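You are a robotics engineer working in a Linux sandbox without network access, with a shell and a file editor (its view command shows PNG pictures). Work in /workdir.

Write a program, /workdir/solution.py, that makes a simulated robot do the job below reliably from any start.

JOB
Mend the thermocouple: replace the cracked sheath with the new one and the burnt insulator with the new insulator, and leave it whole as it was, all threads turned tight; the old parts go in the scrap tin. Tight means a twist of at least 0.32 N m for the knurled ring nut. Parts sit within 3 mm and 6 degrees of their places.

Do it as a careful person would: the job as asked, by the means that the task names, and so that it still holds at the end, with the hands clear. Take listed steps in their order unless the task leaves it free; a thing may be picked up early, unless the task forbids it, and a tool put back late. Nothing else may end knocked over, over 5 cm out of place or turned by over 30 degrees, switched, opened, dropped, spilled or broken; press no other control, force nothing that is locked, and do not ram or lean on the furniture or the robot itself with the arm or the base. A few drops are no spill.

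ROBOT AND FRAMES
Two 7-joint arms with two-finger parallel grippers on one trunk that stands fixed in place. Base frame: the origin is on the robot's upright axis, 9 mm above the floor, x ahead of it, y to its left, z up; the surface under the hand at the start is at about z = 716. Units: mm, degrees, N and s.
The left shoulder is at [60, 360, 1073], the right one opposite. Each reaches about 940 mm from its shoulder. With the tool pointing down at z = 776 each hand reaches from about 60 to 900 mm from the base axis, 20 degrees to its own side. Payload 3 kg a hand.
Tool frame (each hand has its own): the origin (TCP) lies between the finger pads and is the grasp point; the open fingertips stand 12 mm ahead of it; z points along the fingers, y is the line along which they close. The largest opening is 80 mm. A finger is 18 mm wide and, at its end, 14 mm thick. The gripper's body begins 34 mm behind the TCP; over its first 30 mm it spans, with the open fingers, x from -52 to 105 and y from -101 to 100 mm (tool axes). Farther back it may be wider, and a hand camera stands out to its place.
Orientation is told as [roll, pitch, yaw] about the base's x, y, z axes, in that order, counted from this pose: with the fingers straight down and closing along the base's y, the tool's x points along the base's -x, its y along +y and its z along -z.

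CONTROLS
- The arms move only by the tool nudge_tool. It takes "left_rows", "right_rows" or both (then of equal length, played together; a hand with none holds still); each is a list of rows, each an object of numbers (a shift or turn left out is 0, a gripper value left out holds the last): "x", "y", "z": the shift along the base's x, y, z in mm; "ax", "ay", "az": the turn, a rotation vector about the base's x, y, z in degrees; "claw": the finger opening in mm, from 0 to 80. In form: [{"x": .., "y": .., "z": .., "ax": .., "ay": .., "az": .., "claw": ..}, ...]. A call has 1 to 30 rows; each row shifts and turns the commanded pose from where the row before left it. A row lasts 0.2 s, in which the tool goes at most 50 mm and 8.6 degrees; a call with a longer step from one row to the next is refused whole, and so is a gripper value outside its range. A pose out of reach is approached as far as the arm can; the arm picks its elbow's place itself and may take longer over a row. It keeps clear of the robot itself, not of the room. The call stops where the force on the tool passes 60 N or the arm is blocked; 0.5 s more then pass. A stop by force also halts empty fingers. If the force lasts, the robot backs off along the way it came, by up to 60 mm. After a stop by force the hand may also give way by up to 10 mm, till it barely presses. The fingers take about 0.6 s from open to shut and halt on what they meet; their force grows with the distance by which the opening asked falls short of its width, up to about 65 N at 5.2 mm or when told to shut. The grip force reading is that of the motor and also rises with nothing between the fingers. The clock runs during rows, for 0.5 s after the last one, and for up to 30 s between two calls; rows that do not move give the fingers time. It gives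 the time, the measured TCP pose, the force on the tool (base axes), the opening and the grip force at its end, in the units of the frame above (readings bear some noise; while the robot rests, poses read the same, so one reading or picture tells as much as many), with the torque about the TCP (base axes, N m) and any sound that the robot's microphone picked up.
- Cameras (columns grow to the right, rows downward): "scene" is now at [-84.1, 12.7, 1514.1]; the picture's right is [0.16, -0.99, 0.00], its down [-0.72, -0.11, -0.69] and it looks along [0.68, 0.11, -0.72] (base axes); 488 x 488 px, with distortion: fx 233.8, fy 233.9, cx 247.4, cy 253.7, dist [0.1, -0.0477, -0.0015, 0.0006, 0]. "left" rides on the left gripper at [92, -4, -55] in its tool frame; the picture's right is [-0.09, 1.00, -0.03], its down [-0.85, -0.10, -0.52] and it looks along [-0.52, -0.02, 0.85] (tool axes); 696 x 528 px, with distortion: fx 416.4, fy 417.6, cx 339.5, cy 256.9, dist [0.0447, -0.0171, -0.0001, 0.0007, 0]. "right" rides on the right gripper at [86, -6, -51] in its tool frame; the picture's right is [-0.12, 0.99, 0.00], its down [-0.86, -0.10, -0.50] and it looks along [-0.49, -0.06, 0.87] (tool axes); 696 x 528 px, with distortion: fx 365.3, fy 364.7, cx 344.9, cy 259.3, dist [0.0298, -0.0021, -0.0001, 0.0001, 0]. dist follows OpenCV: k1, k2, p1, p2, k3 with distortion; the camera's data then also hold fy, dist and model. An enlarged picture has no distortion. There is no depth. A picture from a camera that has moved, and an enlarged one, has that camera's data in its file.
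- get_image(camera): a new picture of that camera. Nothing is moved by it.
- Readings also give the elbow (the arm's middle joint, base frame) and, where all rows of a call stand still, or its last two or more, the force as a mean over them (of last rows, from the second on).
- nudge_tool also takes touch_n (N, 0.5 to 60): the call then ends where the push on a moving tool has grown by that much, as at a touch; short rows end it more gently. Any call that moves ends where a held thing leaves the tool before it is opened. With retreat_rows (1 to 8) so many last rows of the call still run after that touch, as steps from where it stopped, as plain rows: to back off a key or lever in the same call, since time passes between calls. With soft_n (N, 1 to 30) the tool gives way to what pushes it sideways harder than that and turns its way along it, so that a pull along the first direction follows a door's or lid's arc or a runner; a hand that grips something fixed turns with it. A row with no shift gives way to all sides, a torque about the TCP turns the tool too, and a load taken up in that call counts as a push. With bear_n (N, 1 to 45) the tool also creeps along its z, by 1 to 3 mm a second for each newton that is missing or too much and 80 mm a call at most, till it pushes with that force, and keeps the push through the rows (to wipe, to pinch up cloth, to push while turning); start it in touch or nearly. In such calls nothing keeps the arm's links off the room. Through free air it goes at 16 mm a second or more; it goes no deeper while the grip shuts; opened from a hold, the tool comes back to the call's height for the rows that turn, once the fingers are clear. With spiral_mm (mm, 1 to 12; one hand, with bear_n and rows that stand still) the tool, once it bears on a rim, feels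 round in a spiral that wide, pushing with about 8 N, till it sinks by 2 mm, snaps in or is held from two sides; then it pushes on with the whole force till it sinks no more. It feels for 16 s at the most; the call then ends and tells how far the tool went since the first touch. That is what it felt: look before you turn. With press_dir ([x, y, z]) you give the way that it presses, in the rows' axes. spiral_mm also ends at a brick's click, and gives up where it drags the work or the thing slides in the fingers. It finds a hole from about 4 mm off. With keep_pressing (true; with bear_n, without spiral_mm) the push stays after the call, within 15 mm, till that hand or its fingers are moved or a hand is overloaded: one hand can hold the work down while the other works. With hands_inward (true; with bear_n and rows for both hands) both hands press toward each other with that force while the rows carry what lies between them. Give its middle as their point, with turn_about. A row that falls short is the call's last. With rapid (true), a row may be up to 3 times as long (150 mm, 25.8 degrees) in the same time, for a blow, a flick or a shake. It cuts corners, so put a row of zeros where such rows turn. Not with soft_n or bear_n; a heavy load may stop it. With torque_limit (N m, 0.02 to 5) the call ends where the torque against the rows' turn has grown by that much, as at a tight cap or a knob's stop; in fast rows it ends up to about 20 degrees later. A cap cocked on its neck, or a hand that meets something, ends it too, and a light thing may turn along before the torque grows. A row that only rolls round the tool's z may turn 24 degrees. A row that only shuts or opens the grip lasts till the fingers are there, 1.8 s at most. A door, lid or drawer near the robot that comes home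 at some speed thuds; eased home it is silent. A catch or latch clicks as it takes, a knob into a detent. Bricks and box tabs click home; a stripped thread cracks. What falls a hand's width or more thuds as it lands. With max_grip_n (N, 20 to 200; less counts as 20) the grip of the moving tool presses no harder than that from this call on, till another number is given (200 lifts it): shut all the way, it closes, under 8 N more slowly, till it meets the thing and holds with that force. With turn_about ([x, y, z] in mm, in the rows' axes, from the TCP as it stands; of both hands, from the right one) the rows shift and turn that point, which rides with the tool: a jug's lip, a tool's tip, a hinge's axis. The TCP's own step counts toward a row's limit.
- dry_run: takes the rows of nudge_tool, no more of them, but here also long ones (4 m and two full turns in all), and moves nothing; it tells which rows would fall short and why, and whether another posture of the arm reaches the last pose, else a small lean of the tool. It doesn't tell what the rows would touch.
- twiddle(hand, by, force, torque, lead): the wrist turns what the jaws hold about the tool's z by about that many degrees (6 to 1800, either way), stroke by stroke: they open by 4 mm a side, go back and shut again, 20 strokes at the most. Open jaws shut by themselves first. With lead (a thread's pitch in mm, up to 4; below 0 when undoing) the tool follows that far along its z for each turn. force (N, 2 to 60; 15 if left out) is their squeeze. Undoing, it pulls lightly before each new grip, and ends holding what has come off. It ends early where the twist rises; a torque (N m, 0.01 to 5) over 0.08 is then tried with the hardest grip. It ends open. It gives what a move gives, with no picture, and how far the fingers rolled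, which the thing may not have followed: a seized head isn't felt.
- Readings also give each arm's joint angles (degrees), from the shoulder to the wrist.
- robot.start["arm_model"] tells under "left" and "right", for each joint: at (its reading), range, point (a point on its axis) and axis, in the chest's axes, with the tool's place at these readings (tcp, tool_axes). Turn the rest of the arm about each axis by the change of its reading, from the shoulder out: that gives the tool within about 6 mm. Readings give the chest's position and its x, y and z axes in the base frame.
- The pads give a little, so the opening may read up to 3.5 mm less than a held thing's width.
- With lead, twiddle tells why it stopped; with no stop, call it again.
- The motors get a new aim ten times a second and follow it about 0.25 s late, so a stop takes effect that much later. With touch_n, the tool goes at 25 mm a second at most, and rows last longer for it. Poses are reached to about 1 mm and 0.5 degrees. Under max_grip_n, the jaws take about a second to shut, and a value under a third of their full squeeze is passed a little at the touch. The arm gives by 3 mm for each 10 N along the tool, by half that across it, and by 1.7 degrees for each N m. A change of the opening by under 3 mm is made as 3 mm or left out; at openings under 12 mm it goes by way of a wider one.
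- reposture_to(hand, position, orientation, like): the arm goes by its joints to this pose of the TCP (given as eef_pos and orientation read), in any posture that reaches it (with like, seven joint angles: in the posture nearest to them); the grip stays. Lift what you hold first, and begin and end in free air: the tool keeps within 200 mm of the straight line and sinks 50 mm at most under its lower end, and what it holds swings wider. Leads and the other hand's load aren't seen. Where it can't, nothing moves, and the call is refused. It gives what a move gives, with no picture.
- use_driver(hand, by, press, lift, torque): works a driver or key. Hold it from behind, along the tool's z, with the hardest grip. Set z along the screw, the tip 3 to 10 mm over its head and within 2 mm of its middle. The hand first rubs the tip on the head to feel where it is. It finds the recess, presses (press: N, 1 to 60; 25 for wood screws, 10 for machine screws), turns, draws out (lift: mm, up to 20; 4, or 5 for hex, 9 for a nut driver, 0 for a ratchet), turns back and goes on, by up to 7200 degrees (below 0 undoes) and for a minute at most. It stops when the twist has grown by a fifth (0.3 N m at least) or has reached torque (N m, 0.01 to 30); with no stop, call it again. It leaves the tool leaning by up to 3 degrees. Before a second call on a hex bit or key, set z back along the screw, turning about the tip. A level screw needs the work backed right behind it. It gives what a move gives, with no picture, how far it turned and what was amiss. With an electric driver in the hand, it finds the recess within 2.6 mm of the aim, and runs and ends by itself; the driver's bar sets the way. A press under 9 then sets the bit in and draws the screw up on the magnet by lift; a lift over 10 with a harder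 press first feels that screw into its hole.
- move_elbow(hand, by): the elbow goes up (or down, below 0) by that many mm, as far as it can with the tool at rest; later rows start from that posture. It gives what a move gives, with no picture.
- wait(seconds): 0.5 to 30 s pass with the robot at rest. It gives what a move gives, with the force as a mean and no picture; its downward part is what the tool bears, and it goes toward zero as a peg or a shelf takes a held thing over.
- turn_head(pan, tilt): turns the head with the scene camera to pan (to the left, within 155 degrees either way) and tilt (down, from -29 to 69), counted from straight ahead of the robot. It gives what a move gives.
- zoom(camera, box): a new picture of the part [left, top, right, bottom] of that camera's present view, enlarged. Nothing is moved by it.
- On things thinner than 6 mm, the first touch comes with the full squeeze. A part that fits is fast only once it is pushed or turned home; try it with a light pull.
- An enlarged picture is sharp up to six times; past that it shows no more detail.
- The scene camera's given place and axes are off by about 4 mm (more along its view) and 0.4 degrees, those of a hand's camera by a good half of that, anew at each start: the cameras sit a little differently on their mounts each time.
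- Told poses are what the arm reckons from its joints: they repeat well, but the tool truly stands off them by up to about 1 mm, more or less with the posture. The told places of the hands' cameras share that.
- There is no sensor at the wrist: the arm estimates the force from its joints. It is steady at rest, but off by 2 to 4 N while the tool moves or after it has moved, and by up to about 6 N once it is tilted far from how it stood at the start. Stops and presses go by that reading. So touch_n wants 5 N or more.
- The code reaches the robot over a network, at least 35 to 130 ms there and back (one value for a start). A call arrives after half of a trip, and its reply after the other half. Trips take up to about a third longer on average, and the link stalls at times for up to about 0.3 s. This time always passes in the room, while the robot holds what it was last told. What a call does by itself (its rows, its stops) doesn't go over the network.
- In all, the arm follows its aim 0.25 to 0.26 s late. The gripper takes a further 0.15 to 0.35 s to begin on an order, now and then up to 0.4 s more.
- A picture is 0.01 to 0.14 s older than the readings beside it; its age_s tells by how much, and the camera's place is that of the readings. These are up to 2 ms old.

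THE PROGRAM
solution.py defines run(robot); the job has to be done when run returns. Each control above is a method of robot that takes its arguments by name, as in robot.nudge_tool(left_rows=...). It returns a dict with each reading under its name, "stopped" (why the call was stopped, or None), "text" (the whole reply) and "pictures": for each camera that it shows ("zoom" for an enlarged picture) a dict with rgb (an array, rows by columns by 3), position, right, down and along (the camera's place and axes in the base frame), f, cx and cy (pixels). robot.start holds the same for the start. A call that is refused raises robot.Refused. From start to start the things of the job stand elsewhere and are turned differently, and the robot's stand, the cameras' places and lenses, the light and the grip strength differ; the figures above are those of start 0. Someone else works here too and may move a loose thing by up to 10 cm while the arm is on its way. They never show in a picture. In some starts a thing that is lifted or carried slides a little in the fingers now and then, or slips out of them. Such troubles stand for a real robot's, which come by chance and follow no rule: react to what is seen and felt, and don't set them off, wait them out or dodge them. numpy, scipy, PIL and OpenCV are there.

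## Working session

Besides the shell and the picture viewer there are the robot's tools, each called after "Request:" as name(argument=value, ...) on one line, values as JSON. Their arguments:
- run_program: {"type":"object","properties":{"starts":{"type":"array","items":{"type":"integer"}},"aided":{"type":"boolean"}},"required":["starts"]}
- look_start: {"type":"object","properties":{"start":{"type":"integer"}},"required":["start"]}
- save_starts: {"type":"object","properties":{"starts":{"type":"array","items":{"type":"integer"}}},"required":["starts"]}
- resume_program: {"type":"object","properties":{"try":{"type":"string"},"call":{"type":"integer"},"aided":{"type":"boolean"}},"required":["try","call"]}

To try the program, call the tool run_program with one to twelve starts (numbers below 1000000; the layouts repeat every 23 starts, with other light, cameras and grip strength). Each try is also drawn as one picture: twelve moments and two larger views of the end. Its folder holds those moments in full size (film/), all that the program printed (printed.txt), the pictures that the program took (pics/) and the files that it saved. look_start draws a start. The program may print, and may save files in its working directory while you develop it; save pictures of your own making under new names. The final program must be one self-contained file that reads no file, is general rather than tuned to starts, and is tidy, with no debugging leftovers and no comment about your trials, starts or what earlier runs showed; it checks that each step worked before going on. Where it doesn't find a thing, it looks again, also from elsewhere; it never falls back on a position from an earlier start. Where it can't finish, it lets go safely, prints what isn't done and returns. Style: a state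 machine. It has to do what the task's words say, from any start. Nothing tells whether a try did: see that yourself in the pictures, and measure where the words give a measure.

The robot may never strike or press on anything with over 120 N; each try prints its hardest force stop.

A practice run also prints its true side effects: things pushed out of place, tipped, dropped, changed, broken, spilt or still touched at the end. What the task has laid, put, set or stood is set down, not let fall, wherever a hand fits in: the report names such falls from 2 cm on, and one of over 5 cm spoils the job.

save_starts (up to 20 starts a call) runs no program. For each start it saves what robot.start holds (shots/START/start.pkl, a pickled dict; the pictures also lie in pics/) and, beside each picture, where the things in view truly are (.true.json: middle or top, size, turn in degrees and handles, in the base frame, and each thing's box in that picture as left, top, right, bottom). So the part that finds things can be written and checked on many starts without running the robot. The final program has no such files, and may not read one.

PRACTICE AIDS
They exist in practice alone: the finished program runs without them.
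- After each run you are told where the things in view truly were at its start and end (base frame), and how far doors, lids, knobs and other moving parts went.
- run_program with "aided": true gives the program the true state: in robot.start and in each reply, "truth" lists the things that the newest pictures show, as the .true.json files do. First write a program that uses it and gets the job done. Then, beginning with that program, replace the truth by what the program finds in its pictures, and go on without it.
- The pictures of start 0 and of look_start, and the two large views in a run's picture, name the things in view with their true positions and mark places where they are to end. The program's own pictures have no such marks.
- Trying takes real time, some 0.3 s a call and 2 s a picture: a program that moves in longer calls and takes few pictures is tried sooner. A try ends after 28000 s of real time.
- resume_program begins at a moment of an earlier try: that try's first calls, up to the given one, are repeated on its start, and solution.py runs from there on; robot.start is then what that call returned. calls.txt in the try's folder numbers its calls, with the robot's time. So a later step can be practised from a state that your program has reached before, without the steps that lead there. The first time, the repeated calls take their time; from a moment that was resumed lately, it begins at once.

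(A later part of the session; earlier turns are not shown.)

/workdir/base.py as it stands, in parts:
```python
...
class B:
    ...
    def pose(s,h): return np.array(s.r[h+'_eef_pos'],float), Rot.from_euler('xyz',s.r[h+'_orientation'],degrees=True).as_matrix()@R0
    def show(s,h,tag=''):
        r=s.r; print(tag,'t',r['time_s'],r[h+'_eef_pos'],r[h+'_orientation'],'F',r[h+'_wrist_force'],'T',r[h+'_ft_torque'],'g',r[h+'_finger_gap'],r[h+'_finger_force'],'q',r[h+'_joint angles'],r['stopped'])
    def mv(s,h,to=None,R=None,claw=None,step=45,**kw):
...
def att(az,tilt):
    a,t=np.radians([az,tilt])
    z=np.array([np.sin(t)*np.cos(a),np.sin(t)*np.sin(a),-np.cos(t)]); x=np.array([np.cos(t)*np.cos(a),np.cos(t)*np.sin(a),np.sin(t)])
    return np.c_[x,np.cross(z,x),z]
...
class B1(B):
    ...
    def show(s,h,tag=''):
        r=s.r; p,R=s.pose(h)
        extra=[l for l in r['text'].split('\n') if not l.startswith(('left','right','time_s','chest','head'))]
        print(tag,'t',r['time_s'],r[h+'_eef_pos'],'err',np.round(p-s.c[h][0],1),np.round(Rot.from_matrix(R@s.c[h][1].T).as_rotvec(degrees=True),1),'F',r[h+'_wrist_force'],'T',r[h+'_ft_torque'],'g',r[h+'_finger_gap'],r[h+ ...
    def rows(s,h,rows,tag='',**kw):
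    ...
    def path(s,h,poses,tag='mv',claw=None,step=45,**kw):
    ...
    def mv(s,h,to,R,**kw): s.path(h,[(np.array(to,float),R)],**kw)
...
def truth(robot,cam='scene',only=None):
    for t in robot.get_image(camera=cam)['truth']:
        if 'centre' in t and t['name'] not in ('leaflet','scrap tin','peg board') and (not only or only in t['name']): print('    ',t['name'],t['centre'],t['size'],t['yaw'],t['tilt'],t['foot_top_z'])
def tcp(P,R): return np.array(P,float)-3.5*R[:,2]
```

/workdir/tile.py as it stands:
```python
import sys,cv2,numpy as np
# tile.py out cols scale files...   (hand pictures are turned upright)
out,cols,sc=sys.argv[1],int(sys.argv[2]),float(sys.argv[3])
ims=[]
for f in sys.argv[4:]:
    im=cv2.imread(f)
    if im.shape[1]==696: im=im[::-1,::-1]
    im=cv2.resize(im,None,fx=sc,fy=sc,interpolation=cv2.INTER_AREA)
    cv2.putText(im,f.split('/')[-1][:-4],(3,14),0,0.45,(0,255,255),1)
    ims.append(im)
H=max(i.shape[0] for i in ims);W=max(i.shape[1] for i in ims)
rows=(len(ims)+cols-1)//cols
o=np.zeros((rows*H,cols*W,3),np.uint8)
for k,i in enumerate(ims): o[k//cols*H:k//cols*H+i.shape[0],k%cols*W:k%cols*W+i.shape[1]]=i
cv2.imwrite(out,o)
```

```bash
cd /workdir; sed 's/ T \[[^]]*\]//; s/err \[[^]]*\] \[[^]]*\]//' runs/010*/printed.txt | head -24 | cut -c1-330; python3 tile.py v/t.jpg 3 0.8 $(ls runs/010*/pics/*_zoom.png | tail -8)
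```

```text
mv t 380.4 [669.8, 112.9, 882.3]  F [2.0, 0.3, -0.3] g 41.6 64.8 q [-13, 34, 32, 112, 62, 33, 58] 
mv t 381.8 [670.1, 112.9, 742.6]  F [1.2, 1.3, 0.7] g 41.6 65.4 q [-11, 54, 30, 103, 65, 26, 45] 
mv t 383.3 [670.1, 112.5, 739.4]  F [0.2, -1.7, 2.5] g 41.6 65.2 q [-11, 54, 30, 103, 65, 26, 46] ["stopped in row 4 (left hand): the force on the tool changed by as much as was asked; the commanded pose now lies on the row's line, as far along as the tool got"]
     knurled ring nut [671.0, 111.0, 734.0] [43.0, 43.0, 20.0] -4.0 0 [724.0, 744.0]
 t 386.4 [669.7, 112.6, 958.3]  F [2.1, 0.2, -1.2] g 55.6 0.1 q [-13, 25, 30, 114, 60, 39, 66] 
mv t 390.6 [784.9, 61.9, 922.5]  F [0.5, 1.2, -2.2] g 39.6 0.0 q [8, 46, 19, 78, -20, 44, 12] 
mv t 391.6 [785.4, 61.4, 851.0]  F [0.9, -1.9, -1.0] g 39.6 0.0 q [8, 53, 18, 78, -23, 38, 14] 
shut t 392.8 [785.2, 62.0, 850.0]  F [0.6, -0.3, -1.2] g 23.2 65.6 q [9, 53, 18, 78, -23, 38, 15] 
mv t 397.4 [785.2, 62.3, 947.2]  F [0.6, 0.1, -4.3] g 23.2 64.9 q [8, 44, 20, 78, -20, 46, 13] 
     insulator [787.0, 62.0, 783.0] [15.0, 15.0, 23.0] -83.0 0 [772.0, 795.0]
     insulator [787.0, 62.0, 806.0] [15.0, 15.0, 23.0] -83.0 0 [795.0, 817.0]
     insulator [591.0, 337.0, 741.0] [15.0, 15.0, 23.0] 83.0 0 [730.0, 752.0]
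     sheath [854.0, 221.0, 760.0] [31.0, 30.0, 88.0] 12.0 0 [716.0, 805.0]
     knurled ring nut [671.0, 110.0, 726.0] [43.0, 43.0, 20.0] -4.0 0 [716.0, 736.0]
     cracked sheath [787.0, 63.0, 913.0] [31.0, 30.0, 88.0] -83.0 0 [869.0, 957.0]
     burnt insulator [787.0, 62.0, 829.0] [15.0, 15.0, 23.0] -83.0 0 [817.0, 840.0]
mv t 399.3 [729.0, 180.6, 947.1]  F [-0.6, 0.4, -2.1] g 23.2 65.0 q [-6, 28, 22, 105, -15, 35, 4] 
mv t 401.5 [728.3, 180.8, 802.5]  F [0.0, -0.2, -1.4] g 23.2 64.9 q [-1, 44, 16, 103, -23, 21, 10] 
mv t 403.6 [728.9, 181.1, 794.5]  F [1.3, -1.4, 1.0] g 23.2 64.9 q [-1, 45, 16, 103, -24, 21, 10] ["stopped in row 7 (left hand): the force on the tool changed by as much as was asked; the commanded pose now lies on the row's line, as far along as the tool got"]
 t 405.9 [729.0, 180.1, 928.6]  F [0.3, -1.5, -0.8] g 40.2 0.0 q [-6, 30, 22, 105, -17, 33, 5] 
mv t 407.1 [785.9, 61.3, 903.7]  F [0.1, -0.2, 0.2] g 28.4 0.0 q [9, 48, 18, 78, -20, 42, 13] 
mv t 408.5 [785.4, 60.7, 838.2]  F [0.0, -0.8, -0.4] g 28.4 0.1 q [10, 54, 16, 77, -22, 37, 14] 
shut t 409.7 [785.5, 61.1, 837.7]  F [1.2, -0.1, -1.6] g 13.2 65.2 q [10, 54, 16, 77, -22, 37, 14] 
mv t 411.9 [785.6, 60.8, 877.8]  F [-1.0, -0.6, -1.6] g 13.2 64.8 q [10, 50, 17, 78, -20, 40, 13] 
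```

View /workdir/v/t.jpg

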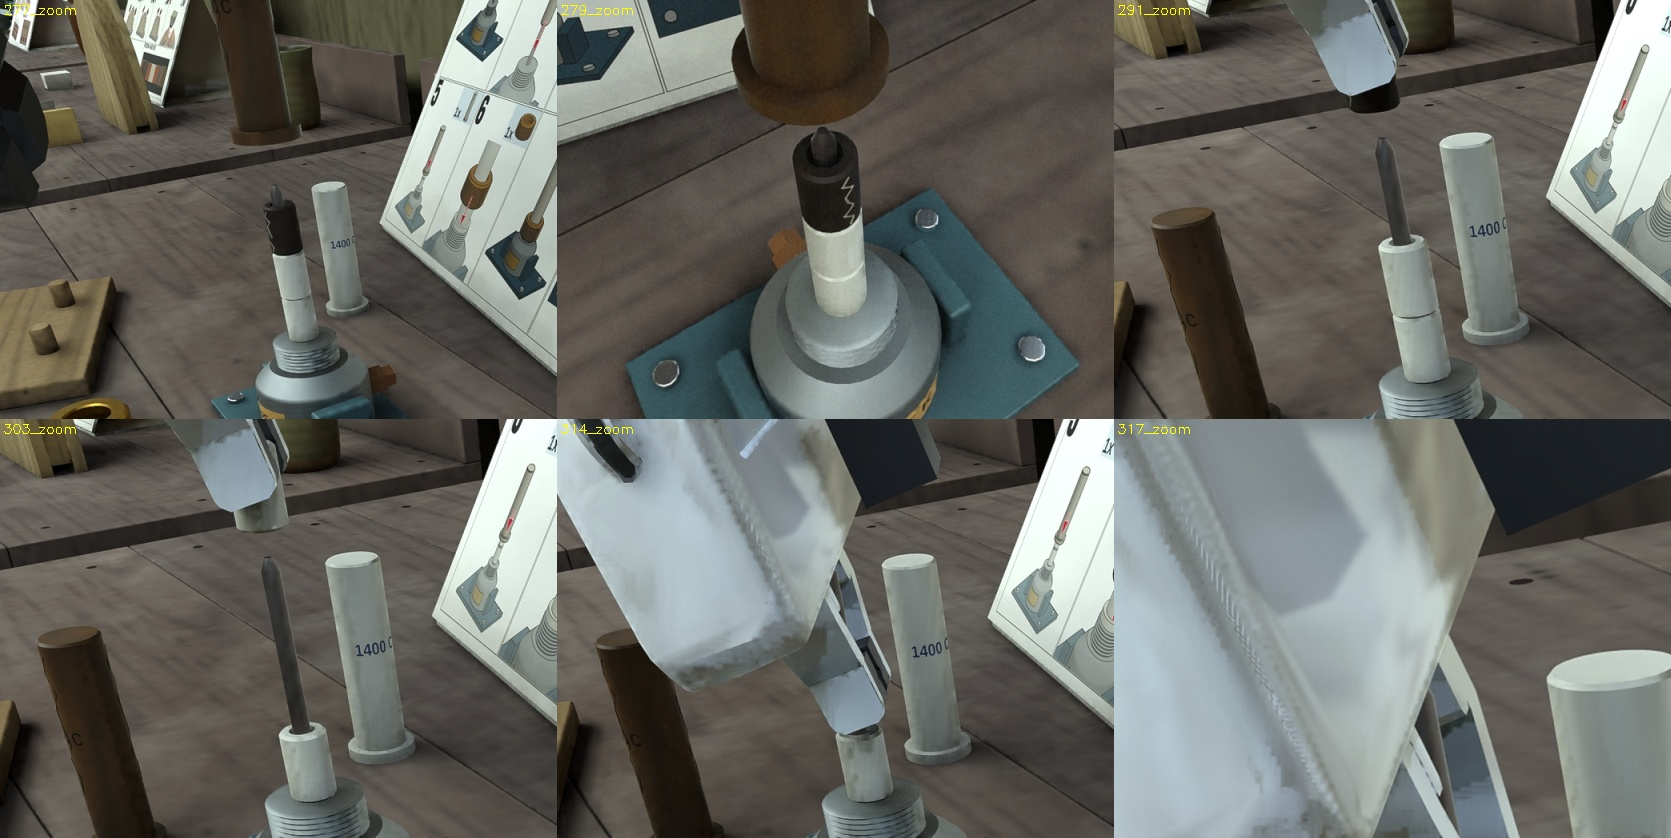

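```bash
cd /workdir
cp base.py solution.py; cat >> solution.py <<'E'
def run(robot):
    b=B1(robot); h='left'
    N=np.array([786,61.5,778.]); R=att(-45,50)
    b.c[h]=(np.array([784.1,63.4,897.4]),R)
    b.mv(h,tcp(N+[0,0,12],R),R,step=5,touch_n=8)
    b.mv(h,tcp(N+[0,0,-6],R),R,step=1,touch_n=6)
    truth(robot,'right','nut')
    arc=lambda a,c,dz=0,n=8:[(tcp(N+[0,0,dz*(i+1)/n],att(x,50)),att(x,50)) for i,x in enumerate(np.linspace(a,c,n+1)[1:])]
    for k in range(46):
        p,Rm=b.pose(h); N[2]=(p+3.5*Rm[:,2])[2]-(1.5 if k<4 else 0)
        b.path(h,arc(-45,-105,-0.16),'turn%d'%k,torque_limit=0.6); N[2]-=0.16
        if b.r['stopped']: break
        if k<4:
            b.rows(h,[dict(z=3),dict(z=3),{},{}],'pull'); b.rows(h,[dict(z=-4.5)]); N[2]+=1.5
        if k%6==0 or k>34: truth(robot,'right','nut')
        b.rows(h,[dict(claw=52)],'open')
        b.path(h,arc(-105,-45),'back')
        b.rows(h,[dict(claw=0)],'shut')
    truth(robot,'right','nut')
    for k in range(14):
        p,Rm=b.pose(h)
        b.rows(h,[dict(az=-1)]*(1+k//7)+[{},{},{}],'creep')
        if k%2: truth(robot,'right','nut')
    b.rows(h,[dict(claw=56)]+[dict(z=30)]*6,'open')
    truth(robot,'right')
E
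```

```text
(no output)
```

Request:
resume_program(try="runs/009_start0", call=223, aided=true)

```text
start 0: the program ran to its end; ended at 559 s after 111 calls; force stops 0; side effects: none; picture: runs/011_start0/film.png
truly, at the start (base frame, mm): insulator middle [591.0, 337.0, 741.0], turned 83.0 degrees; sheath middle [854.0, 221.0, 760.0], turned 12.0 degrees; knurled ring nut middle [787.0, 62.0, 772.0], turned -83.0 degrees; cracked sheath middle [787.0, 62.0, 816.0], turned -83.0 degrees; scrap tin top [711.0, -139.0, 720.0], turned -92.0 degrees; peg board middle [628.0, 281.0, 731.0], turned -100.0 degrees; scrap tin middle [711.0, -139.0, 733.0], turned -92.0 degrees
truly, at the end (base frame, mm): insulator middle [591.0, 337.0, 741.0], turned 83.0 degrees; sheath middle [854.0, 221.0, 760.0], turned 12.0 degrees; knurled ring nut middle [787.0, 62.0, 775.0], turned 20.0 degrees; cracked sheath middle [787.0, 63.0, 816.0], turned -83.0 degrees; scrap tin top [711.0, -139.0, 720.0], turned -92.0 degrees; scrap tin middle [711.0, -139.0, 733.0], turned -92.0 degrees; leaflet middle [1028.0, 183.0, 846.0], turned -93.0 degrees; peg board middle [628.0, 281.0, 731.0], turned -100.0 degrees
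 
     knurled ring nut [787.0, 62.0, 776.0] [43.0, 43.0, 20.0] 38.0 0 [766.0, 785.0]
creep t 541.5 [783.4, 63.9, 772.0] err [0.2 0.2 0. ] [-0.   0.   2.2] F [-1.2, -2.1, 2.3] T [-0.1, 0.33, 0.59] g 42.8 62.8 q [-1, 65, 35, 80, 75, 1, 61] 
creep t 542.9 [783.5, 64.0, 772.0] err [0.3 0.3 0. ] [-0.  0.  2.] F [-0.4, -2.0, 2.1] T [-0.14, 0.32, 0.41] g 42.8 62.6 q [-1, 65, 34, 80, 73, 3, 62] 
     knurled ring nut [787.0, 62.0, 776.0] [43.0, 43.0, 20.0] 36.0 0 [766.0, 785.0]
creep t 544.4 [783.5, 64.0, 772.0] err [0.3 0.3 0. ] [0.  0.  1.7] F [-0.6, -2.5, 1.9] T [-0.16, 0.33, 0.31] g 42.8 62.3 q [0, 64, 33, 80, 72, 4, 63] 
creep t 546.0 [783.6, 64.1, 772.0] err [0.4 0.4 0. ] [0.  0.  1.7] F [3.2, -2.5, 2.6] T [-0.16, 0.45, 0.15] g 42.8 62.4 q [0, 64, 32, 81, 70, 7, 64] 
     knurled ring nut [787.0, 62.0, 775.0] [43.0, 43.0, 20.0] 33.0 0 [766.0, 785.0]
creep t 547.7 [783.7, 64.2, 772.0] err [0.5 0.5 0. ] [-0.   0.   1.7] F [1.7, 1.0, 3.0] T [-0.19, 0.27, 0.13] g 42.8 62.2 q [0, 63, 30, 81, 68, 9, 65] 
creep t 549.3 [783.9, 64.1, 772.2] err [0.7 0.4 0.2] [0.  0.  1.6] F [2.3, 0.9, 2.5] T [-0.27, 0.29, 0.15] g 42.8 61.8 q [0, 63, 29, 81, 67, 12, 66] 
     knurled ring nut [787.0, 62.0, 775.0] [43.0, 43.0, 20.0] 29.0 0 [766.0, 785.0]
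creep t 551.0 [784.0, 64.1, 772.2] err [0.8 0.4 0.2] [ 0.  -0.   1.9] F [1.0, 2.1, 2.9] T [-0.21, 0.18, 0.33] g 42.8 62.5 q [1, 63, 28, 81, 66, 14, 67] 
creep t 552.6 [784.1, 64.2, 772.2] err [0.9 0.5 0.2] [0.  0.  2.1] F [0.1, 0.2, 2.8] T [-0.19, 0.23, 0.66] g 42.8 62.7 q [1, 63, 28, 81, 64, 16, 67] 
     knurled ring nut [787.0, 62.0, 775.0] [43.0, 43.0, 20.0] 25.0 0 [766.0, 785.0]
creep t 554.4 [784.2, 64.3, 772.3] err [1.  0.6 0.3] [ 0.  -0.   2.7] F [-0.2, 0.9, 2.3] T [-0.23, 0.24, 0.82] g 42.8 62.6 q [1, 62, 27, 81, 63, 17, 67] 
creep t 556.0 [784.3, 64.3, 772.3] err [1.1 0.6 0.3] [-0.   0.   3.1] F [-0.8, 0.4, 2.4] T [-0.26, 0.24, 1.1] g 42.8 62.8 q [1, 62, 26, 80, 62, 19, 68] 
     knurled ring nut [787.0, 62.0, 775.0] [43.0, 43.0, 20.0] 22.0 0 [766.0, 785.0]
open t 558.5 [783.2, 63.3, 952.1] err [ 0.  -0.4  0.1] [-0.   0.1  0.9] F [1.4, 0.0, 2.2] T [-0.08, 0.45, -0.06] g 55.8 0.0 q [2, 41, 21, 90, 55, 29, 84] 
     insulator [591.0, 337.0, 741.0] [15.0, 15.0, 23.0] 83.0 0 [730.0, 752.0]
     sheath [854.0, 221.0, 760.0] [31.0, 30.0, 88.0] 12.0 0 [716.0, 805.0]
     knurled ring nut [787.0, 62.0, 775.0] [43.0, 43.0, 20.0] 20.0 0 [766.0, 785.0]
     cracked sheath [787.0, 63.0, 816.0] [31.0, 30.0, 88.0] -83.0 0 [772.0, 860.0]
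```

```bash
cd /workdir; grep -v "^open\|^back\|^shut\|^ t" runs/011*/printed.txt | sed 's/ q \[[^]]*\]//; s/ err \[[^]]*\] \[[^]]*\]//; s/ t [0-9.]* \[[^,]*,[^,]*,/ z/; s/ g .* [0-9.]* $//; s/knurled ring//; s/\[43.0, 43.0, 20.0\]//; s/F \[[^,]*,[^,]*,/Fz/; s/T \[[^,]*,[^,]*,/Tz/' | cut -c1-250 | tr '\n' ';' | tr -s ' '
```

```text
mv z 792.8] Fz -0.6] Tz 0.23];mv z 783.6] Fz 0.6] Tz 0.16] g 41.6 65.4 ["stopped in row 10 (left hand): the force on the tool changed by as much as was asked; the commanded pose now lies on the row's line, as far along as the tool got"]; nut [787.0, 62.0, 778.0] 31.0 0 [768.0, 788.0];turn0 z 783.5] Fz 3.2] Tz -0.16];pull z 783.6] Fz -10.1] Tz -0.15]; nut [787.0, 62.0, 778.0] -29.0 0 [768.0, 788.0];turn1 z 783.9] Fz 5.7] Tz -0.13];pull z 784.0] Fz -6.0] Tz -0.11];turn2 z 783.5] Fz 4.3] Tz -0.08];pull z 783.5] Fz -7.2] Tz -0.04];turn3 z 783.3] Fz 7.4] Tz -0.03];pull z 783.3] Fz -8.9] Tz -0.01];turn4 z 782.4] Fz 4.0] Tz -0.11];turn5 z 781.9] Fz 2.8] Tz -0.13];turn6 z 781.1] Fz 3.2] Tz -0.28]; nut [787.0, 62.0, 777.0] -26.0 0 [767.0, 787.0];turn7 z 780.8] Fz 4.5] Tz 0.02];turn8 z 779.9] Fz 2.9] Tz -0.08];turn9 z 779.0] Fz 3.1] Tz -0.24];turn10 z 778.4] Fz 5.8] Tz -0.09];turn11 z 777.5] Fz 5.6] Tz -0.24];turn12 z 776.1] Fz 0.9] Tz 0.02]; nut [787.0, 62.0, 776.0] -21.0 0 [766.0, 786.0];turn13 z 775.5] Fz 1.2] Tz -0.15];turn14 z 774.3] Fz 1.9] Tz -0.15];turn15 z 773.4] Fz 3.1] Tz -0.28];turn16 z 773.2] Fz 2.5] Tz -0.11];turn17 z 772.5] Fz 4.8] Tz 0.17];turn18 z 772.0] Fz 0.1] Tz -0.47] g 42.8 63.5 ['stopped in row 2 (left hand): the torque grew by the amount asked; the commanded pose is now the measured one']; nut [787.0, 62.0, 776.0] 40.0 0 [766.0, 785.0];creep z 772.0] Fz 2.9] Tz -0.14];creep z 772.0] Fz 2.5] Tz 0.85]; nut [787.0, 62.0, 776.0] 40.0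 0 [766.0, 785.0];creep z 772.0] Fz 2.8] Tz 0.89];creep z 772.1] Fz 2.4] Tz 0.75]; nut [787.0, 62.0, 776.0] 38.0 0 [766.0, 785.0];creep z 772.0] Fz 2.3] Tz 0.59];creep z 772.0] Fz 2.1] Tz 0.41]; nut [787.0, 62.0, 776.0] 36.0 0 [766.0, 785.0];creep z 772.0] Fz 1.9] Tz 0.31];creep z 772.0] Fz 2.6] Tz 0.15]; nut [787.0, 62.0, 775.0] 33.0 0 [766.0, 785.0];creep z 772.0] Fz 3.0] Tz 0.13];creep z 772.2] Fz 2.5] Tz 0.15]; nut [787.0, 62.0, 775.0] 29.0 0 [766.0, 785.0];creep z 772.2] Fz 2.9] Tz 0.33];creep z 772.2] Fz 2.8] Tz 0.66]; nut [787.0, 62.0, 775.0] 25.0 0 [766.0, 785.0];creep z 772.3] Fz 2.3] Tz 0.82];creep z 772.3] Fz 2.4] Tz 1.1]; nut [787.0, 62.0, 775.0] 22.0 0 [766.0, 785.0]; insulator [591.0, 337.0, 741.0] [15.0, 15.0, 23.0] 83.0 0 [730.0, 752.0]; sheath [854.0, 221.0, 760.0] [31.0, 30.0, 88.0] 12.0 0 [716.0, 805.0]; nut [787.0, 62.0, 775.0] 20.0 0 [766.0, 785.0]; cracked sheath [787.0, 63.0, 816.0] [31.0, 30.0, 88.0] -83.0 0 [772.0, 860.0];
```

```bash
cd /workdir
cp base.py solution.py; cat >> solution.py <<'E'
def run(robot):
    b=B1(robot); h='left'
    N=np.array([786,61.5,778.]); R=att(-45,50)
    b.c[h]=(np.array([784.1,63.4,897.4]),R)
    b.mv(h,tcp(N+[0,0,12],R),R,step=5,touch_n=8)
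    b.mv(h,tcp(N+[0,0,-6],R),R,step=1,touch_n=6)
    arc=lambda a,c,dz=0,n=8:[(tcp(N+[0,0,dz*(i+1)/n],att(x,50)),att(x,50)) for i,x in enumerate(np.linspace(a,c,n+1)[1:])]
    p,Rm=b.pose(h); N[2]=(p+3.5*Rm[:,2])[2]
    for k in range(46):
        b.path(h,arc(-45,-105,-0.17),'turn%d'%k,torque_limit=0.6); N[2]-=0.167
        if b.r['stopped']: break
        if k>35: truth(robot,'right','nut')
        d=(tcp(N,att(-45,50))-b.c[h][0])/4
        b.rows(h,[dict(claw=52)]+[dict(x=d[0],y=d[1],z=d[2],az=15)]*4+[{},dict(claw=0)],'back',rapid=True)
    truth(robot,'right','nut')
    b.r=robot.wait(seconds=0.5); b.show(h,'wait')
    for k in range(22):
        b.rows(h,[dict(az=-1)]*(1+k//8)+[{},{},{}],'creep')
        if k%2: truth(robot,'right','nut')
    b.rows(h,[dict(claw=56)]+[dict(z=30)]*6,'open')
    truth(robot,'right')
E
```

```text
(no output)
```

Request:
resume_program(try="runs/009_start0", call=223, aided=true)

```text
start 0: the program ran to its end; ended at 658 s after 118 calls; force stops 0; side effects: none; picture: runs/012_start0/film.png
truly, at the start (base frame, mm): insulator middle [591.0, 337.0, 741.0], turned 83.0 degrees; sheath middle [854.0, 221.0, 760.0], turned 12.0 degrees; knurled ring nut middle [787.0, 62.0, 772.0], turned -83.0 degrees; cracked sheath middle [787.0, 62.0, 816.0], turned -83.0 degrees; scrap tin top [711.0, -139.0, 720.0], turned -92.0 degrees; peg board middle [628.0, 281.0, 731.0], turned -100.0 degrees; scrap tin middle [711.0, -139.0, 733.0], turned -92.0 degrees
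truly, at the end (base frame, mm): insulator middle [591.0, 337.0, 741.0], turned 83.0 degrees; sheath middle [854.0, 221.0, 760.0], turned 12.0 degrees; knurled ring nut middle [787.0, 62.0, 772.0], turned -109.0 degrees; cracked sheath middle [787.0, 63.0, 816.0], turned -83.0 degrees; scrap tin top [711.0, -139.0, 720.0], turned -92.0 degrees; scrap tin middle [711.0, -139.0, 733.0], turned -92.0 degrees; leaflet middle [1028.0, 183.0, 846.0], turned -93.0 degrees; peg board middle [628.0, 281.0, 731.0], turned -100.0 degrees
2.0, 772.0] [43.0, 43.0, 20.0] -98.0 0 [763.0, 782.0]
creep t 635.7 [785.6, 64.3, 775.7] err [ 0.9  0.1 -0.2] [0.3 0.2 3. ] F [1.2, 2.4, 2.8] T [0.2, 1.23, 0.86] g 41.8 65.4 q [2, 66, 20, 69, 46, 44, 69] 
creep t 637.3 [785.7, 64.3, 775.7] err [ 1.   0.1 -0.2] [0.2 0.2 3.1] F [-1.0, -0.5, 0.5] T [-0.43, -1.74, 1.86] g 41.8 65.2 q [2, 67, 20, 67, 44, 46, 69] 
     knurled ring nut [787.0, 62.0, 772.0] [43.0, 43.0, 20.0] -101.0 0 [763.0, 782.0]
creep t 639.1 [785.8, 64.4, 775.7] err [ 1.1  0.2 -0.2] [0.2 0.3 3.1] F [-2.6, 1.2, 0.5] T [-0.17, -0.43, 1.81] g 41.8 64.5 q [2, 68, 20, 66, 43, 49, 69] 
creep t 641.4 [785.9, 64.6, 775.7] err [ 1.2  0.4 -0.2] [0.2 0.1 3.4] F [10.9, -0.7, 0.6] T [0.31, 1.27, 0.7] g 42.0 65.0 q [2, 68, 19, 64, 42, 51, 69] 
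     knurled ring nut [787.0, 62.0, 772.0] [43.0, 43.0, 20.0] -104.0 0 [763.0, 782.0]
creep t 643.3 [785.7, 64.7, 775.9] err [1.  0.5 0. ] [0.2 0.2 4.2] F [8.2, -0.7, -0.2] T [-0.49, -0.16, 1.8] g 42.2 65.0 q [3, 70, 19, 62, 41, 54, 69] 
creep t 645.1 [786.0, 65.1, 775.9] err [1.3 0.9 0. ] [0.2 0.2 4.4] F [7.6, 0.7, -1.1] T [-0.59, -0.29, 1.75] g 42.2 64.8 q [3, 71, 18, 58, 39, 57, 69] 
     knurled ring nut [787.0, 62.0, 772.0] [43.0, 43.0, 20.0] -107.0 0 [763.0, 782.0]
creep t 647.1 [786.2, 65.1, 775.9] err [1.5 0.9 0. ] [0.1 0.3 4.3] F [7.4, 0.1, 1.2] T [-0.35, -0.15, 2.11] g 42.4 64.9 q [3, 74, 18, 53, 37, 62, 69] 
creep t 648.9 [786.5, 64.7, 775.9] err [1.8 0.5 0. ] [-0.   0.3  3.9] F [7.2, 2.3, 3.0] T [-0.14, 0.34, 1.3] g 42.8 65.7 q [4, 77, 18, 46, 35, 67, 69] 
     knurled ring nut [787.0, 62.0, 772.0] [43.0, 43.0, 20.0] -108.0 0 [763.0, 782.0]
creep t 650.8 [786.3, 63.2, 775.8] err [ 1.6 -1.  -0.1] [0.3 0.2 2.9] F [-15.0, 8.5, 9.2] T [-0.31, 0.26, 1.05] g 42.8 64.4 q [6, 85, 18, 32, 32, 75, 70] 
creep t 654.2 [786.2, 63.3, 775.7] err [ 1.5 -0.9 -0.2] [ 0.3 -0.   4.5] F [56.1, -17.7, -7.2] T [-0.09, 0.75, 1.04] g 42.8 64.9 q [7, 88, 18, 26, 31, 79, 71] 
     knurled ring nut [787.0, 62.0, 772.0] [43.0, 43.0, 20.0] -109.0 0 [763.0, 782.0]
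open t 658.3 [782.0, 66.0, 955.4] err [-2.7  1.8 -0.5] [ 0.2 -0.1  2.1] F [2.1, 0.6, -0.5] T [-0.09, 0.39, -0.27] g 56.0 0.0 q [-4, 66, 36, 47, 17, 80, 79] 
     insulator [591.0, 337.0, 741.0] [15.0, 15.0, 23.0] 83.0 0 [730.0, 752.0]
     sheath [854.0, 221.0, 760.0] [31.0, 30.0, 88.0] 12.0 0 [716.0, 805.0]
     knurled ring nut [787.0, 62.0, 772.0] [43.0, 43.0, 20.0] -109.0 0 [763.0, 782.0]
     cracked sheath [787.0, 63.0, 816.0] [31.0, 30.0, 88.0] -83.0 0 [772.0, 860.0]
```

```bash
cd /workdir; grep "^back\|^turn" runs/012*/printed.txt | sed -n '1,4p;40,43p' | cut -c1-220; grep -v "^open\|^back\|^shut\|^ t" runs/012*/printed.txt | sed 's/ q \[[^]]*\]//; s/ err \[[^]]*\] \[ *[^ ]* *[^ ]* / e[/; s/ t [0-9.]* \[[^,]*,[^,]*,/ z/; s/ g .* [0-9.]* $//; s/knurled ring//; s/\[43.0, 43.0, 20.0\]//; s/F \[[^,]*,[^,]*,/Fz/; s/T \[[^,]*,[^,]*,/Tz/' | cut -c1-250 | tail -n +30 | tr '\n' ';' | tr -s ' '
```

```text
turn0 t 388.8 [786.3, 64.0, 783.8] err [-0.4 -0.1  0.4] [-0.   0.  -0.2] F [-2.0, 0.1, -0.4] T [-0.42, 0.44, -0.09] g 41.6 65.1 q [4, 77, 18, 45, 35, 69, 68] 
back t 392.2 [783.7, 62.9, 784.2] err [-0.4 -0.5  0.8] [-0.1  0.1 -0. ] F [1.6, -5.0, 1.6] T [-0.12, 0.31, -0.06] g 41.8 65.5 q [-2, 66, 40, 79, 78, -4, 57] 
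turn1 t 394.4 [786.6, 63.6, 784.2] err [-0.1 -0.5  0.9] [-0.1  0.3 -0.2] F [-3.8, -0.5, 2.9] T [-0.38, 0.09, -0.25] g 41.8 65.2 q [4, 78, 18, 44, 35, 69, 68] 
back t 398.1 [784.1, 62.5, 784.3] err [ 0.  -0.9  1. ] [-0.1 -0.  -0.2] F [-1.1, -2.2, 0.5] T [-0.35, 0.14, 0.07] g 41.8 64.5 q [-3, 66, 40, 79, 78, -4, 57] 
back t 504.3 [784.1, 62.8, 780.5] err [ 0.  -0.6  0.2] [ 0.  -0.1 -0.1] F [-2.0, -2.9, 0.3] T [-0.15, 0.32, 0.09] g 42.8 64.8 q [-3, 67, 40, 78, 78, -5, 57] 
turn20 t 506.5 [786.4, 63.4, 780.8] err [-0.3 -0.7  0.7] [-0.  -0.1 -0.1] F [-5.9, -0.6, 1.6] T [-0.3, 0.07, 0.06] g 42.8 64.9 q [4, 78, 18, 44, 35, 69, 68] 
back t 510.3 [783.6, 63.1, 779.7] err [-0.5 -0.3 -0.4] [-0.2  0.2  0. ] F [-2.1, -3.2, -0.6] T [-0.2, 0.29, 0.09] g 42.8 64.8 q [-3, 67, 40, 78, 78, -5, 57] 
turn21 t 512.7 [786.5, 64.0, 779.9] err [-0.2 -0.1  0. ] [ 0.1  0.3 -0.3] F [-3.0, 0.4, -0.4] T [-0.36, 0.12, 0.1] g 42.8 64.8 q [4, 78, 18, 43, 34, 70, 69] 
turn27 z 779.4] e[-0.1] Fz -1.5] Tz 0.11];turn28 z 779.4] e[-0.2] Fz 3.0] Tz -0.1];turn29 z 779.8] e[-0.2] Fz 3.1] Tz 0.09];turn30 z 778.6] e[-0.2] Fz -0.8] Tz -0.15];turn31 z 777.7] e[-0.3] Fz -0.9] Tz -0.01];turn32 z 778.7] e[-0.2] Fz 2.8] Tz -0.08];turn33 z 777.5] e[-0.3] Fz -0.7] Tz -0.07];turn34 z 778.6] e[-0.2] Fz 5.9] Tz -0.03];turn35 z 776.9] e[-0.4] Fz 0.4] Tz -0.08];turn36 z 777.1] e[-0.2] Fz 2.1] Tz -0.12]; nut [787.0, 62.0, 773.0] 1.0 0 [763.0, 783.0];turn37 z 777.6] e[-0.3] Fz 0.4] Tz -0.16]; nut [787.0, 62.0, 772.0] -60.0 0 [763.0, 782.0];turn38 z 775.9] e[33.6] Fz 1.0] Tz -0.95] g 41.8 64.7 ['stopped in row 5 (left hand): the torque grew by the amount asked; the commanded pose is now the measured one']; nut [787.0, 62.0, 772.0] -85.0 0 [763.0, 782.0];wait z 775.9] e[ 1. ] Fz 1.8] Tz -0.96];creep z 775.9] e[ 1.5] Fz 2.5] Tz -0.45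];creep z 775.9] e[1.6] Fz 1.9] Tz -1.06]; nut [787.0, 62.0, 772.0] -85.0 0 [763.0, 782.0];creep z 775.9] e[1.5] Fz 2.4] Tz -1.12];creep z 775.9] e[ 1.4] Fz 1.4] Tz 1.07]; nut [787.0, 62.0, 772.0] -88.0 0 [763.0, 782.0];creep z 775.9] e[1.5] Fz 1.4] Tz 0.42];creep z 775.8] e[1.4] Fz 2.9] Tz -1.01]; nut [787.0, 62.0, 772.0] -90.0 0 [763.0, 782.0];creep z 775.8] e[1.7] Fz 1.2] Tz 1.05];creep z 775.8] e[2. ] Fz 1.7] Tz -0.74]; nut [787.0, 62.0, 772.0] -91.0 0 [763.0, 782.0];creep z 775.8] e[2.2] Fz 1.2] Tz -0.7];creep z 775.8] e[2.3] Fz 2.7] Tz -0.67]; nut [787.0, 62.0, 772.0] -95.0 0 [763.0, 782.0];creep z 775.8] e[2.3] Fz 3.5] Tz 0.05];creep z 775.8] e[2.8] Fz 2.3] Tz 1.49]; nut [787.0, 62.0, 772.0] -98.0 0 [763.0, 782.0];creep z 775.7] e[3. ] Fz 2.8] Tz 0.86];creep z 775.7] e[3.1] Fz 0.5] Tz 1.86]; nut [787.0, 62.0, 772.0] -101.0 0 [763.0, 782.0];creep z 775.7] e[3.1] Fz 0.5] Tz 1.81];creep z 775.7] e[3.4] Fz 0.6] Tz 0.7]; nut [787.0, 62.0, 772.0] -104.0 0 [763.0, 782.0];creep z 775.9] e[4.2] Fz -0.2] Tz 1.8];creep z 775.9] e[4.4] Fz -1.1] Tz 1.75]; nut [787.0, 62.0, 772.0] -107.0 0 [763.0, 782.0];creep z 775.9] e[4.3] Fz 1.2] Tz 2.11];creep z 775.9] e[ 3.9] Fz 3.0] Tz 1.3]; nut [787.0, 62.0, 772.0] -108.0 0 [763.0, 782.0];creep z 775.8] e[2.9] Fz 9.2] Tz 1.05];creep z 775.7] e[ 4.5] Fz -7.2] Tz 1.04]; nut [787.0, 62.0, 772.0] -109.0 0 [763.0, 782.0]; insulator [591.0, 337.0, 741.0] [15.0, 15.0, 23.0] 83.0 0 [730.0, 752.0]; sheath [854.0, 221.0, 760.0] [31.0, 30.0, 88.0] 12.0 0 [716.0, 805.0]; nut [787.0, 62.0, 772.0] -109.0 0 [763.0, 782.0]; cracked sheath [787.0, 63.0, 816.0] [31.0, 30.0, 88.0] -83.0 0 [772.0, 860.0];
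```

```bash
cd /workdir
grep "^turn3[78]\|^back" runs/012_start0/printed.txt | tail -3 | cut -c1-100; awk '$2>600 && $2<622' runs/012_start0/calls.txt | tr '\n' ';'
cp base.py solution.py; cat >> solution.py <<'E'
def run(robot):
    b=B1(robot); h='left'
    N=np.array([786,61.5,778.]); R=att(-45,50)
    b.c[h]=(b.pose(h)[0],R)
    for k in range(22):
        b.rows(h,[dict(az=-1)]*2+[{},{},{}],'creep')
        if k==0: print([k for k in b.r if not k.startswith('right')])
        T=[];E=[]
        for i in range(4):
            b.r=robot.wait(seconds=0.5); T.append(b.r['left_ft_torque'][2]); E.append(b.r['left_orientation'][2])
        print('#',k,T,E,round(135-2*(k+1),1))
        if k%2: truth(robot,'right','nut')
    b.rows(h,[dict(claw=56)]+[dict(z=10)]*3,'open')
    truth(robot,'right','nut')
E
```

```text
turn37 t 608.3 [786.3, 63.8, 777.6] err [-0.4 -0.3  0.4] [-0.1  0.3 -0.3] F [-0.3, -3.6, 0.4] T [-0.
back t 612.4 [783.7, 63.2, 776.0] err [-0.4 -0.2 -1.2] [-0.1  0.3 -0.2] F [-3.5, 0.3, 0.6] T [0.13, 
turn38 t 614.0 [784.7, 64.2, 775.9] err [-2.   0.1 -1.2] [ 0.2  0.3 33.6] F [1.9, -0.6, 1.0] T [-0.0
298 602.2 s nudge_tool;299 602.3 s get_image;300 606.0 s nudge_tool;301 608.3 s nudge_tool;302 608.4 s get_image;303 612.4 s nudge_tool;304 614.0 s nudge_tool;305 614.1 s get_image;306 615.2 s wait;307 616.6 s nudge_tool;308 618.0 s nudge_tool;309 618.1 s get_image;310 619.5 s nudge_tool;311 621.1 s nudge_tool;312 621.2 s get_image;
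```

Request:
resume_program(try="runs/012_start0", call=303, aided=true)

```text
start 0: the program ran to its end; ended at 748 s after 123 calls; force stops 0; side effects: the hand isn't clear of probe sheath old; picture: runs/013_start0/film.png
truly, at the start (base frame, mm): insulator middle [591.0, 337.0, 741.0], turned 83.0 degrees; sheath middle [854.0, 221.0, 760.0], turned 12.0 degrees; knurled ring nut middle [787.0, 62.0, 772.0], turned -83.0 degrees; cracked sheath middle [787.0, 62.0, 816.0], turned -83.0 degrees; scrap tin top [711.0, -139.0, 720.0], turned -92.0 degrees; peg board middle [628.0, 281.0, 731.0], turned -100.0 degrees; scrap tin middle [711.0, -139.0, 733.0], turned -92.0 degrees
truly, at the end (base frame, mm): insulator middle [591.0, 337.0, 741.0], turned 83.0 degrees; sheath middle [854.0, 221.0, 760.0], turned 12.0 degrees; knurled ring nut middle [787.0, 62.0, 772.0], turned -100.0 degrees; cracked sheath middle [787.0, 63.0, 816.0], turned -83.0 degrees; scrap tin top [711.0, -139.0, 720.0], turned -92.0 degrees; scrap tin middle [711.0, -139.0, 733.0], turned -92.0 degrees; leaflet middle [1028.0, 183.0, 846.0], turned -93.0 degrees; peg board middle [628.0, 281.0, 731.0], turned -100.0 degrees
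-0.9] g 41.6 64.8 q [1, 62, 24, 78, 55, 28, 69] 
# 13 [-1.06, 1.13, 1.12, -1.02] [107.6, 107.4, 107.4, 107.3] 107
     knurled ring nut [787.0, 62.0, 772.0] [43.0, 43.0, 20.0] -88.0 0 [763.0, 782.0]
creep t 696.8 [785.2, 64.1, 779.8] err [1.3 1.3 0.3] [-0.1  0.3  0.7] F [1.3, -0.8, 1.5] T [0.1, 1.4, 0.15] g 41.6 65.2 q [1, 62, 23, 77, 54, 30, 69] 
# 14 [-1.24, 1.12, 1.09, 1.1] [105.5, 105.3, 105.3, 105.2] 105
creep t 703.0 [785.2, 64.1, 779.8] err [1.3 1.3 0.3] [-0.1  0.3  0.6] F [4.1, -1.2, 1.2] T [0.06, 0.5, 0.42] g 41.6 64.7 q [1, 63, 23, 76, 52, 33, 69] 
# 15 [-1.09, 1.18, -1.15, -1.22] [103.8, 103.6, 103.5, 103.4] 103
     knurled ring nut [787.0, 62.0, 772.0] [43.0, 43.0, 20.0] -91.0 0 [763.0, 782.0]
creep t 709.9 [785.3, 64.1, 779.8] err [1.4 1.3 0.3] [-0.2  0.1  0.9] F [7.4, -0.7, 0.6] T [-0.26, -0.78, 1.29] g 41.6 64.9 q [1, 63, 23, 76, 51, 34, 69] 
# 16 [-1.05, 1.24, 1.22, -1.15] [101.8, 101.6, 101.6, 101.5] 101
creep t 715.8 [785.4, 64.2, 779.8] err [1.5 1.4 0.3] [-0.3  0.   1. ] F [5.6, -2.2, 0.1] T [-0.37, -1.21, 1.44] g 41.6 64.9 q [1, 64, 22, 74, 50, 37, 69] 
# 17 [-0.54, -1.0, 1.36, -1.08] [99.8, 99.6, 99.5, 99.4] 99
     knurled ring nut [787.0, 62.0, 772.0] [43.0, 43.0, 20.0] -95.0 0 [763.0, 782.0]
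creep t 722.0 [785.4, 64.2, 779.8] err [1.5 1.4 0.3] [-0.3 -0.   1.3] F [5.6, -0.1, 0.5] T [-0.27, -0.84, 1.59] g 41.6 64.8 q [1, 64, 22, 73, 49, 38, 69] 
# 18 [1.53, -0.88, -0.97, 1.45] [97.9, 97.6, 97.5, 97.4] 97
creep t 728.0 [785.4, 64.2, 779.7] err [1.5 1.4 0.2] [-0.3 -0.4  1.9] F [5.3, 1.1, 1.1] T [-0.63, -0.74, 1.4] g 41.6 64.7 q [1, 64, 22, 73, 48, 40, 68] 
# 19 [1.41, 1.38, -0.86, 1.29] [96.1, 95.8, 95.7, 95.7] 95
     knurled ring nut [787.0, 62.0, 772.0] [43.0, 43.0, 20.0] -97.0 0 [763.0, 782.0]
creep t 734.1 [785.5, 64.5, 779.8] err [1.6 1.7 0.3] [-0.2 -0.3  2.1] F [2.7, 2.2, 1.9] T [-0.68, -0.56, 1.74] g 41.8 65.2 q [1, 65, 21, 71, 47, 42, 68] 
# 20 [1.66, -0.23, 1.27, -0.39] [94.3, 94.0, 93.8, 93.7] 93
creep t 740.1 [785.5, 64.2, 779.8] err [1.6 1.4 0.3] [-0.4 -0.3  2.2] F [9.3, 1.7, 4.0] T [0.11, 1.78, -0.07] g 41.8 65.6 q [1, 66, 21, 70, 46, 44, 68] 
# 21 [1.64, 1.6, 1.61, -0.62] [92.4, 92.2, 92.0, 92.0] 91
     knurled ring nut [787.0, 62.0, 772.0] [43.0, 43.0, 20.0] -100.0 0 [763.0, 782.0]
open t 747.4 [783.4, 64.0, 809.3] err [-0.5  1.2 -0.2] [ 0.  -0.1  0.1] F [1.8, 1.2, 0.5] T [-0.18, 0.44, -0.15] g 56.0 0.0 q [1, 62, 21, 71, 44, 47, 69] 
     knurled ring nut [787.0, 62.0, 772.0] [43.0, 43.0, 20.0] -100.0 0 [763.0, 782.0]
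```

```bash
cd /workdir; grep "^#\|^\[\|knurled" runs/013*/printed.txt | sed 's/\[43.0, 43.0, 20.0\]//; s/knurled ring nut \[[^]]*\]//'
```

```text
['stopped', 'text', 'time_s', 'left_eef_pos', 'left_orientation', 'left_wrist_force', 'left_mean force', 'left_ft_torque', 'left_finger_gap', 'left_finger_force', 'left_joint angles', 'left_elbow', "left joints allow a turn about the tool's z of", 'chest position', 'chest axes', 'head pan, tilt', 'truth', 'pictures']
# 0 [0.19, -0.01, 0.28, 0.19] [133.1, 133.0, 133.1, 133.1] 133
# 1 [0.05, 0.11, 0.1, -0.13] [131.2, 131.2, 131.2, 131.2] 131
       -64.0 0 [763.0, 782.0]
# 2 [-0.09, -0.16, 0.34, 0.34] [129.4, 129.4, 129.4, 129.4] 129
# 3 [0.13, -0.44, -0.45, -0.45] [127.2, 127.2, 127.2, 127.2] 127
       -68.0 0 [763.0, 782.0]
# 4 [0.27, -0.46, 0.27, -0.45] [125.5, 125.5, 125.5, 125.5] 125
# 5 [-0.69, 0.21, 0.21, -0.7] [123.4, 123.4, 123.4, 123.4] 123
       -72.0 0 [763.0, 782.0]
# 6 [0.02, 0.09, 0.25, -0.84] [121.3, 121.0, 121.1, 121.1] 121
# 7 [-0.91, 0.33, -0.93, -0.92] [119.1, 119.1, 119.1, 119.1] 119
       -76.0 0 [763.0, 782.0]
# 8 [-1.02, -1.02, -1.03, 0.38] [117.1, 117.1, 117.1, 117.1] 117
# 9 [0.63, 0.62, 0.6, -0.93] [115.6, 115.5, 115.5, 115.5] 115
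       -80.0 0 [763.0, 782.0]
# 10 [0.73, -0.35, 0.82, 0.78] [113.8, 113.6, 113.5, 113.4] 113
# 11 [0.28, 0.91, 0.87, -0.98] [111.5, 111.4, 111.3, 111.3] 111
       -84.0 0 [763.0, 782.0]
# 12 [0.88, -1.03, -1.08, 0.88] [109.8, 109.6, 109.5, 109.4] 109
# 13 [-1.06, 1.13, 1.12, -1.02] [107.6, 107.4, 107.4, 107.3] 107
       -88.0 0 [763.0, 782.0]
# 14 [-1.24, 1.12, 1.09, 1.1] [105.5, 105.3, 105.3, 105.2] 105
# 15 [-1.09, 1.18, -1.15, -1.22] [103.8, 103.6, 103.5, 103.4] 103
       -91.0 0 [763.0, 782.0]
# 16 [-1.05, 1.24, 1.22, -1.15] [101.8, 101.6, 101.6, 101.5] 101
# 17 [-0.54, -1.0, 1.36, -1.08] [99.8, 99.6, 99.5, 99.4] 99
       -95.0 0 [763.0, 782.0]
# 18 [1.53, -0.88, -0.97, 1.45] [97.9, 97.6, 97.5, 97.4] 97
# 19 [1.41, 1.38, -0.86, 1.29] [96.1, 95.8, 95.7, 95.7] 95
       -97.0 0 [763.0, 782.0]
# 20 [1.66, -0.23, 1.27, -0.39] [94.3, 94.0, 93.8, 93.7] 93
# 21 [1.64, 1.6, 1.61, -0.62] [92.4, 92.2, 92.0, 92.0] 91
       -100.0 0 [763.0, 782.0]
       -100.0 0 [763.0, 782.0]
```

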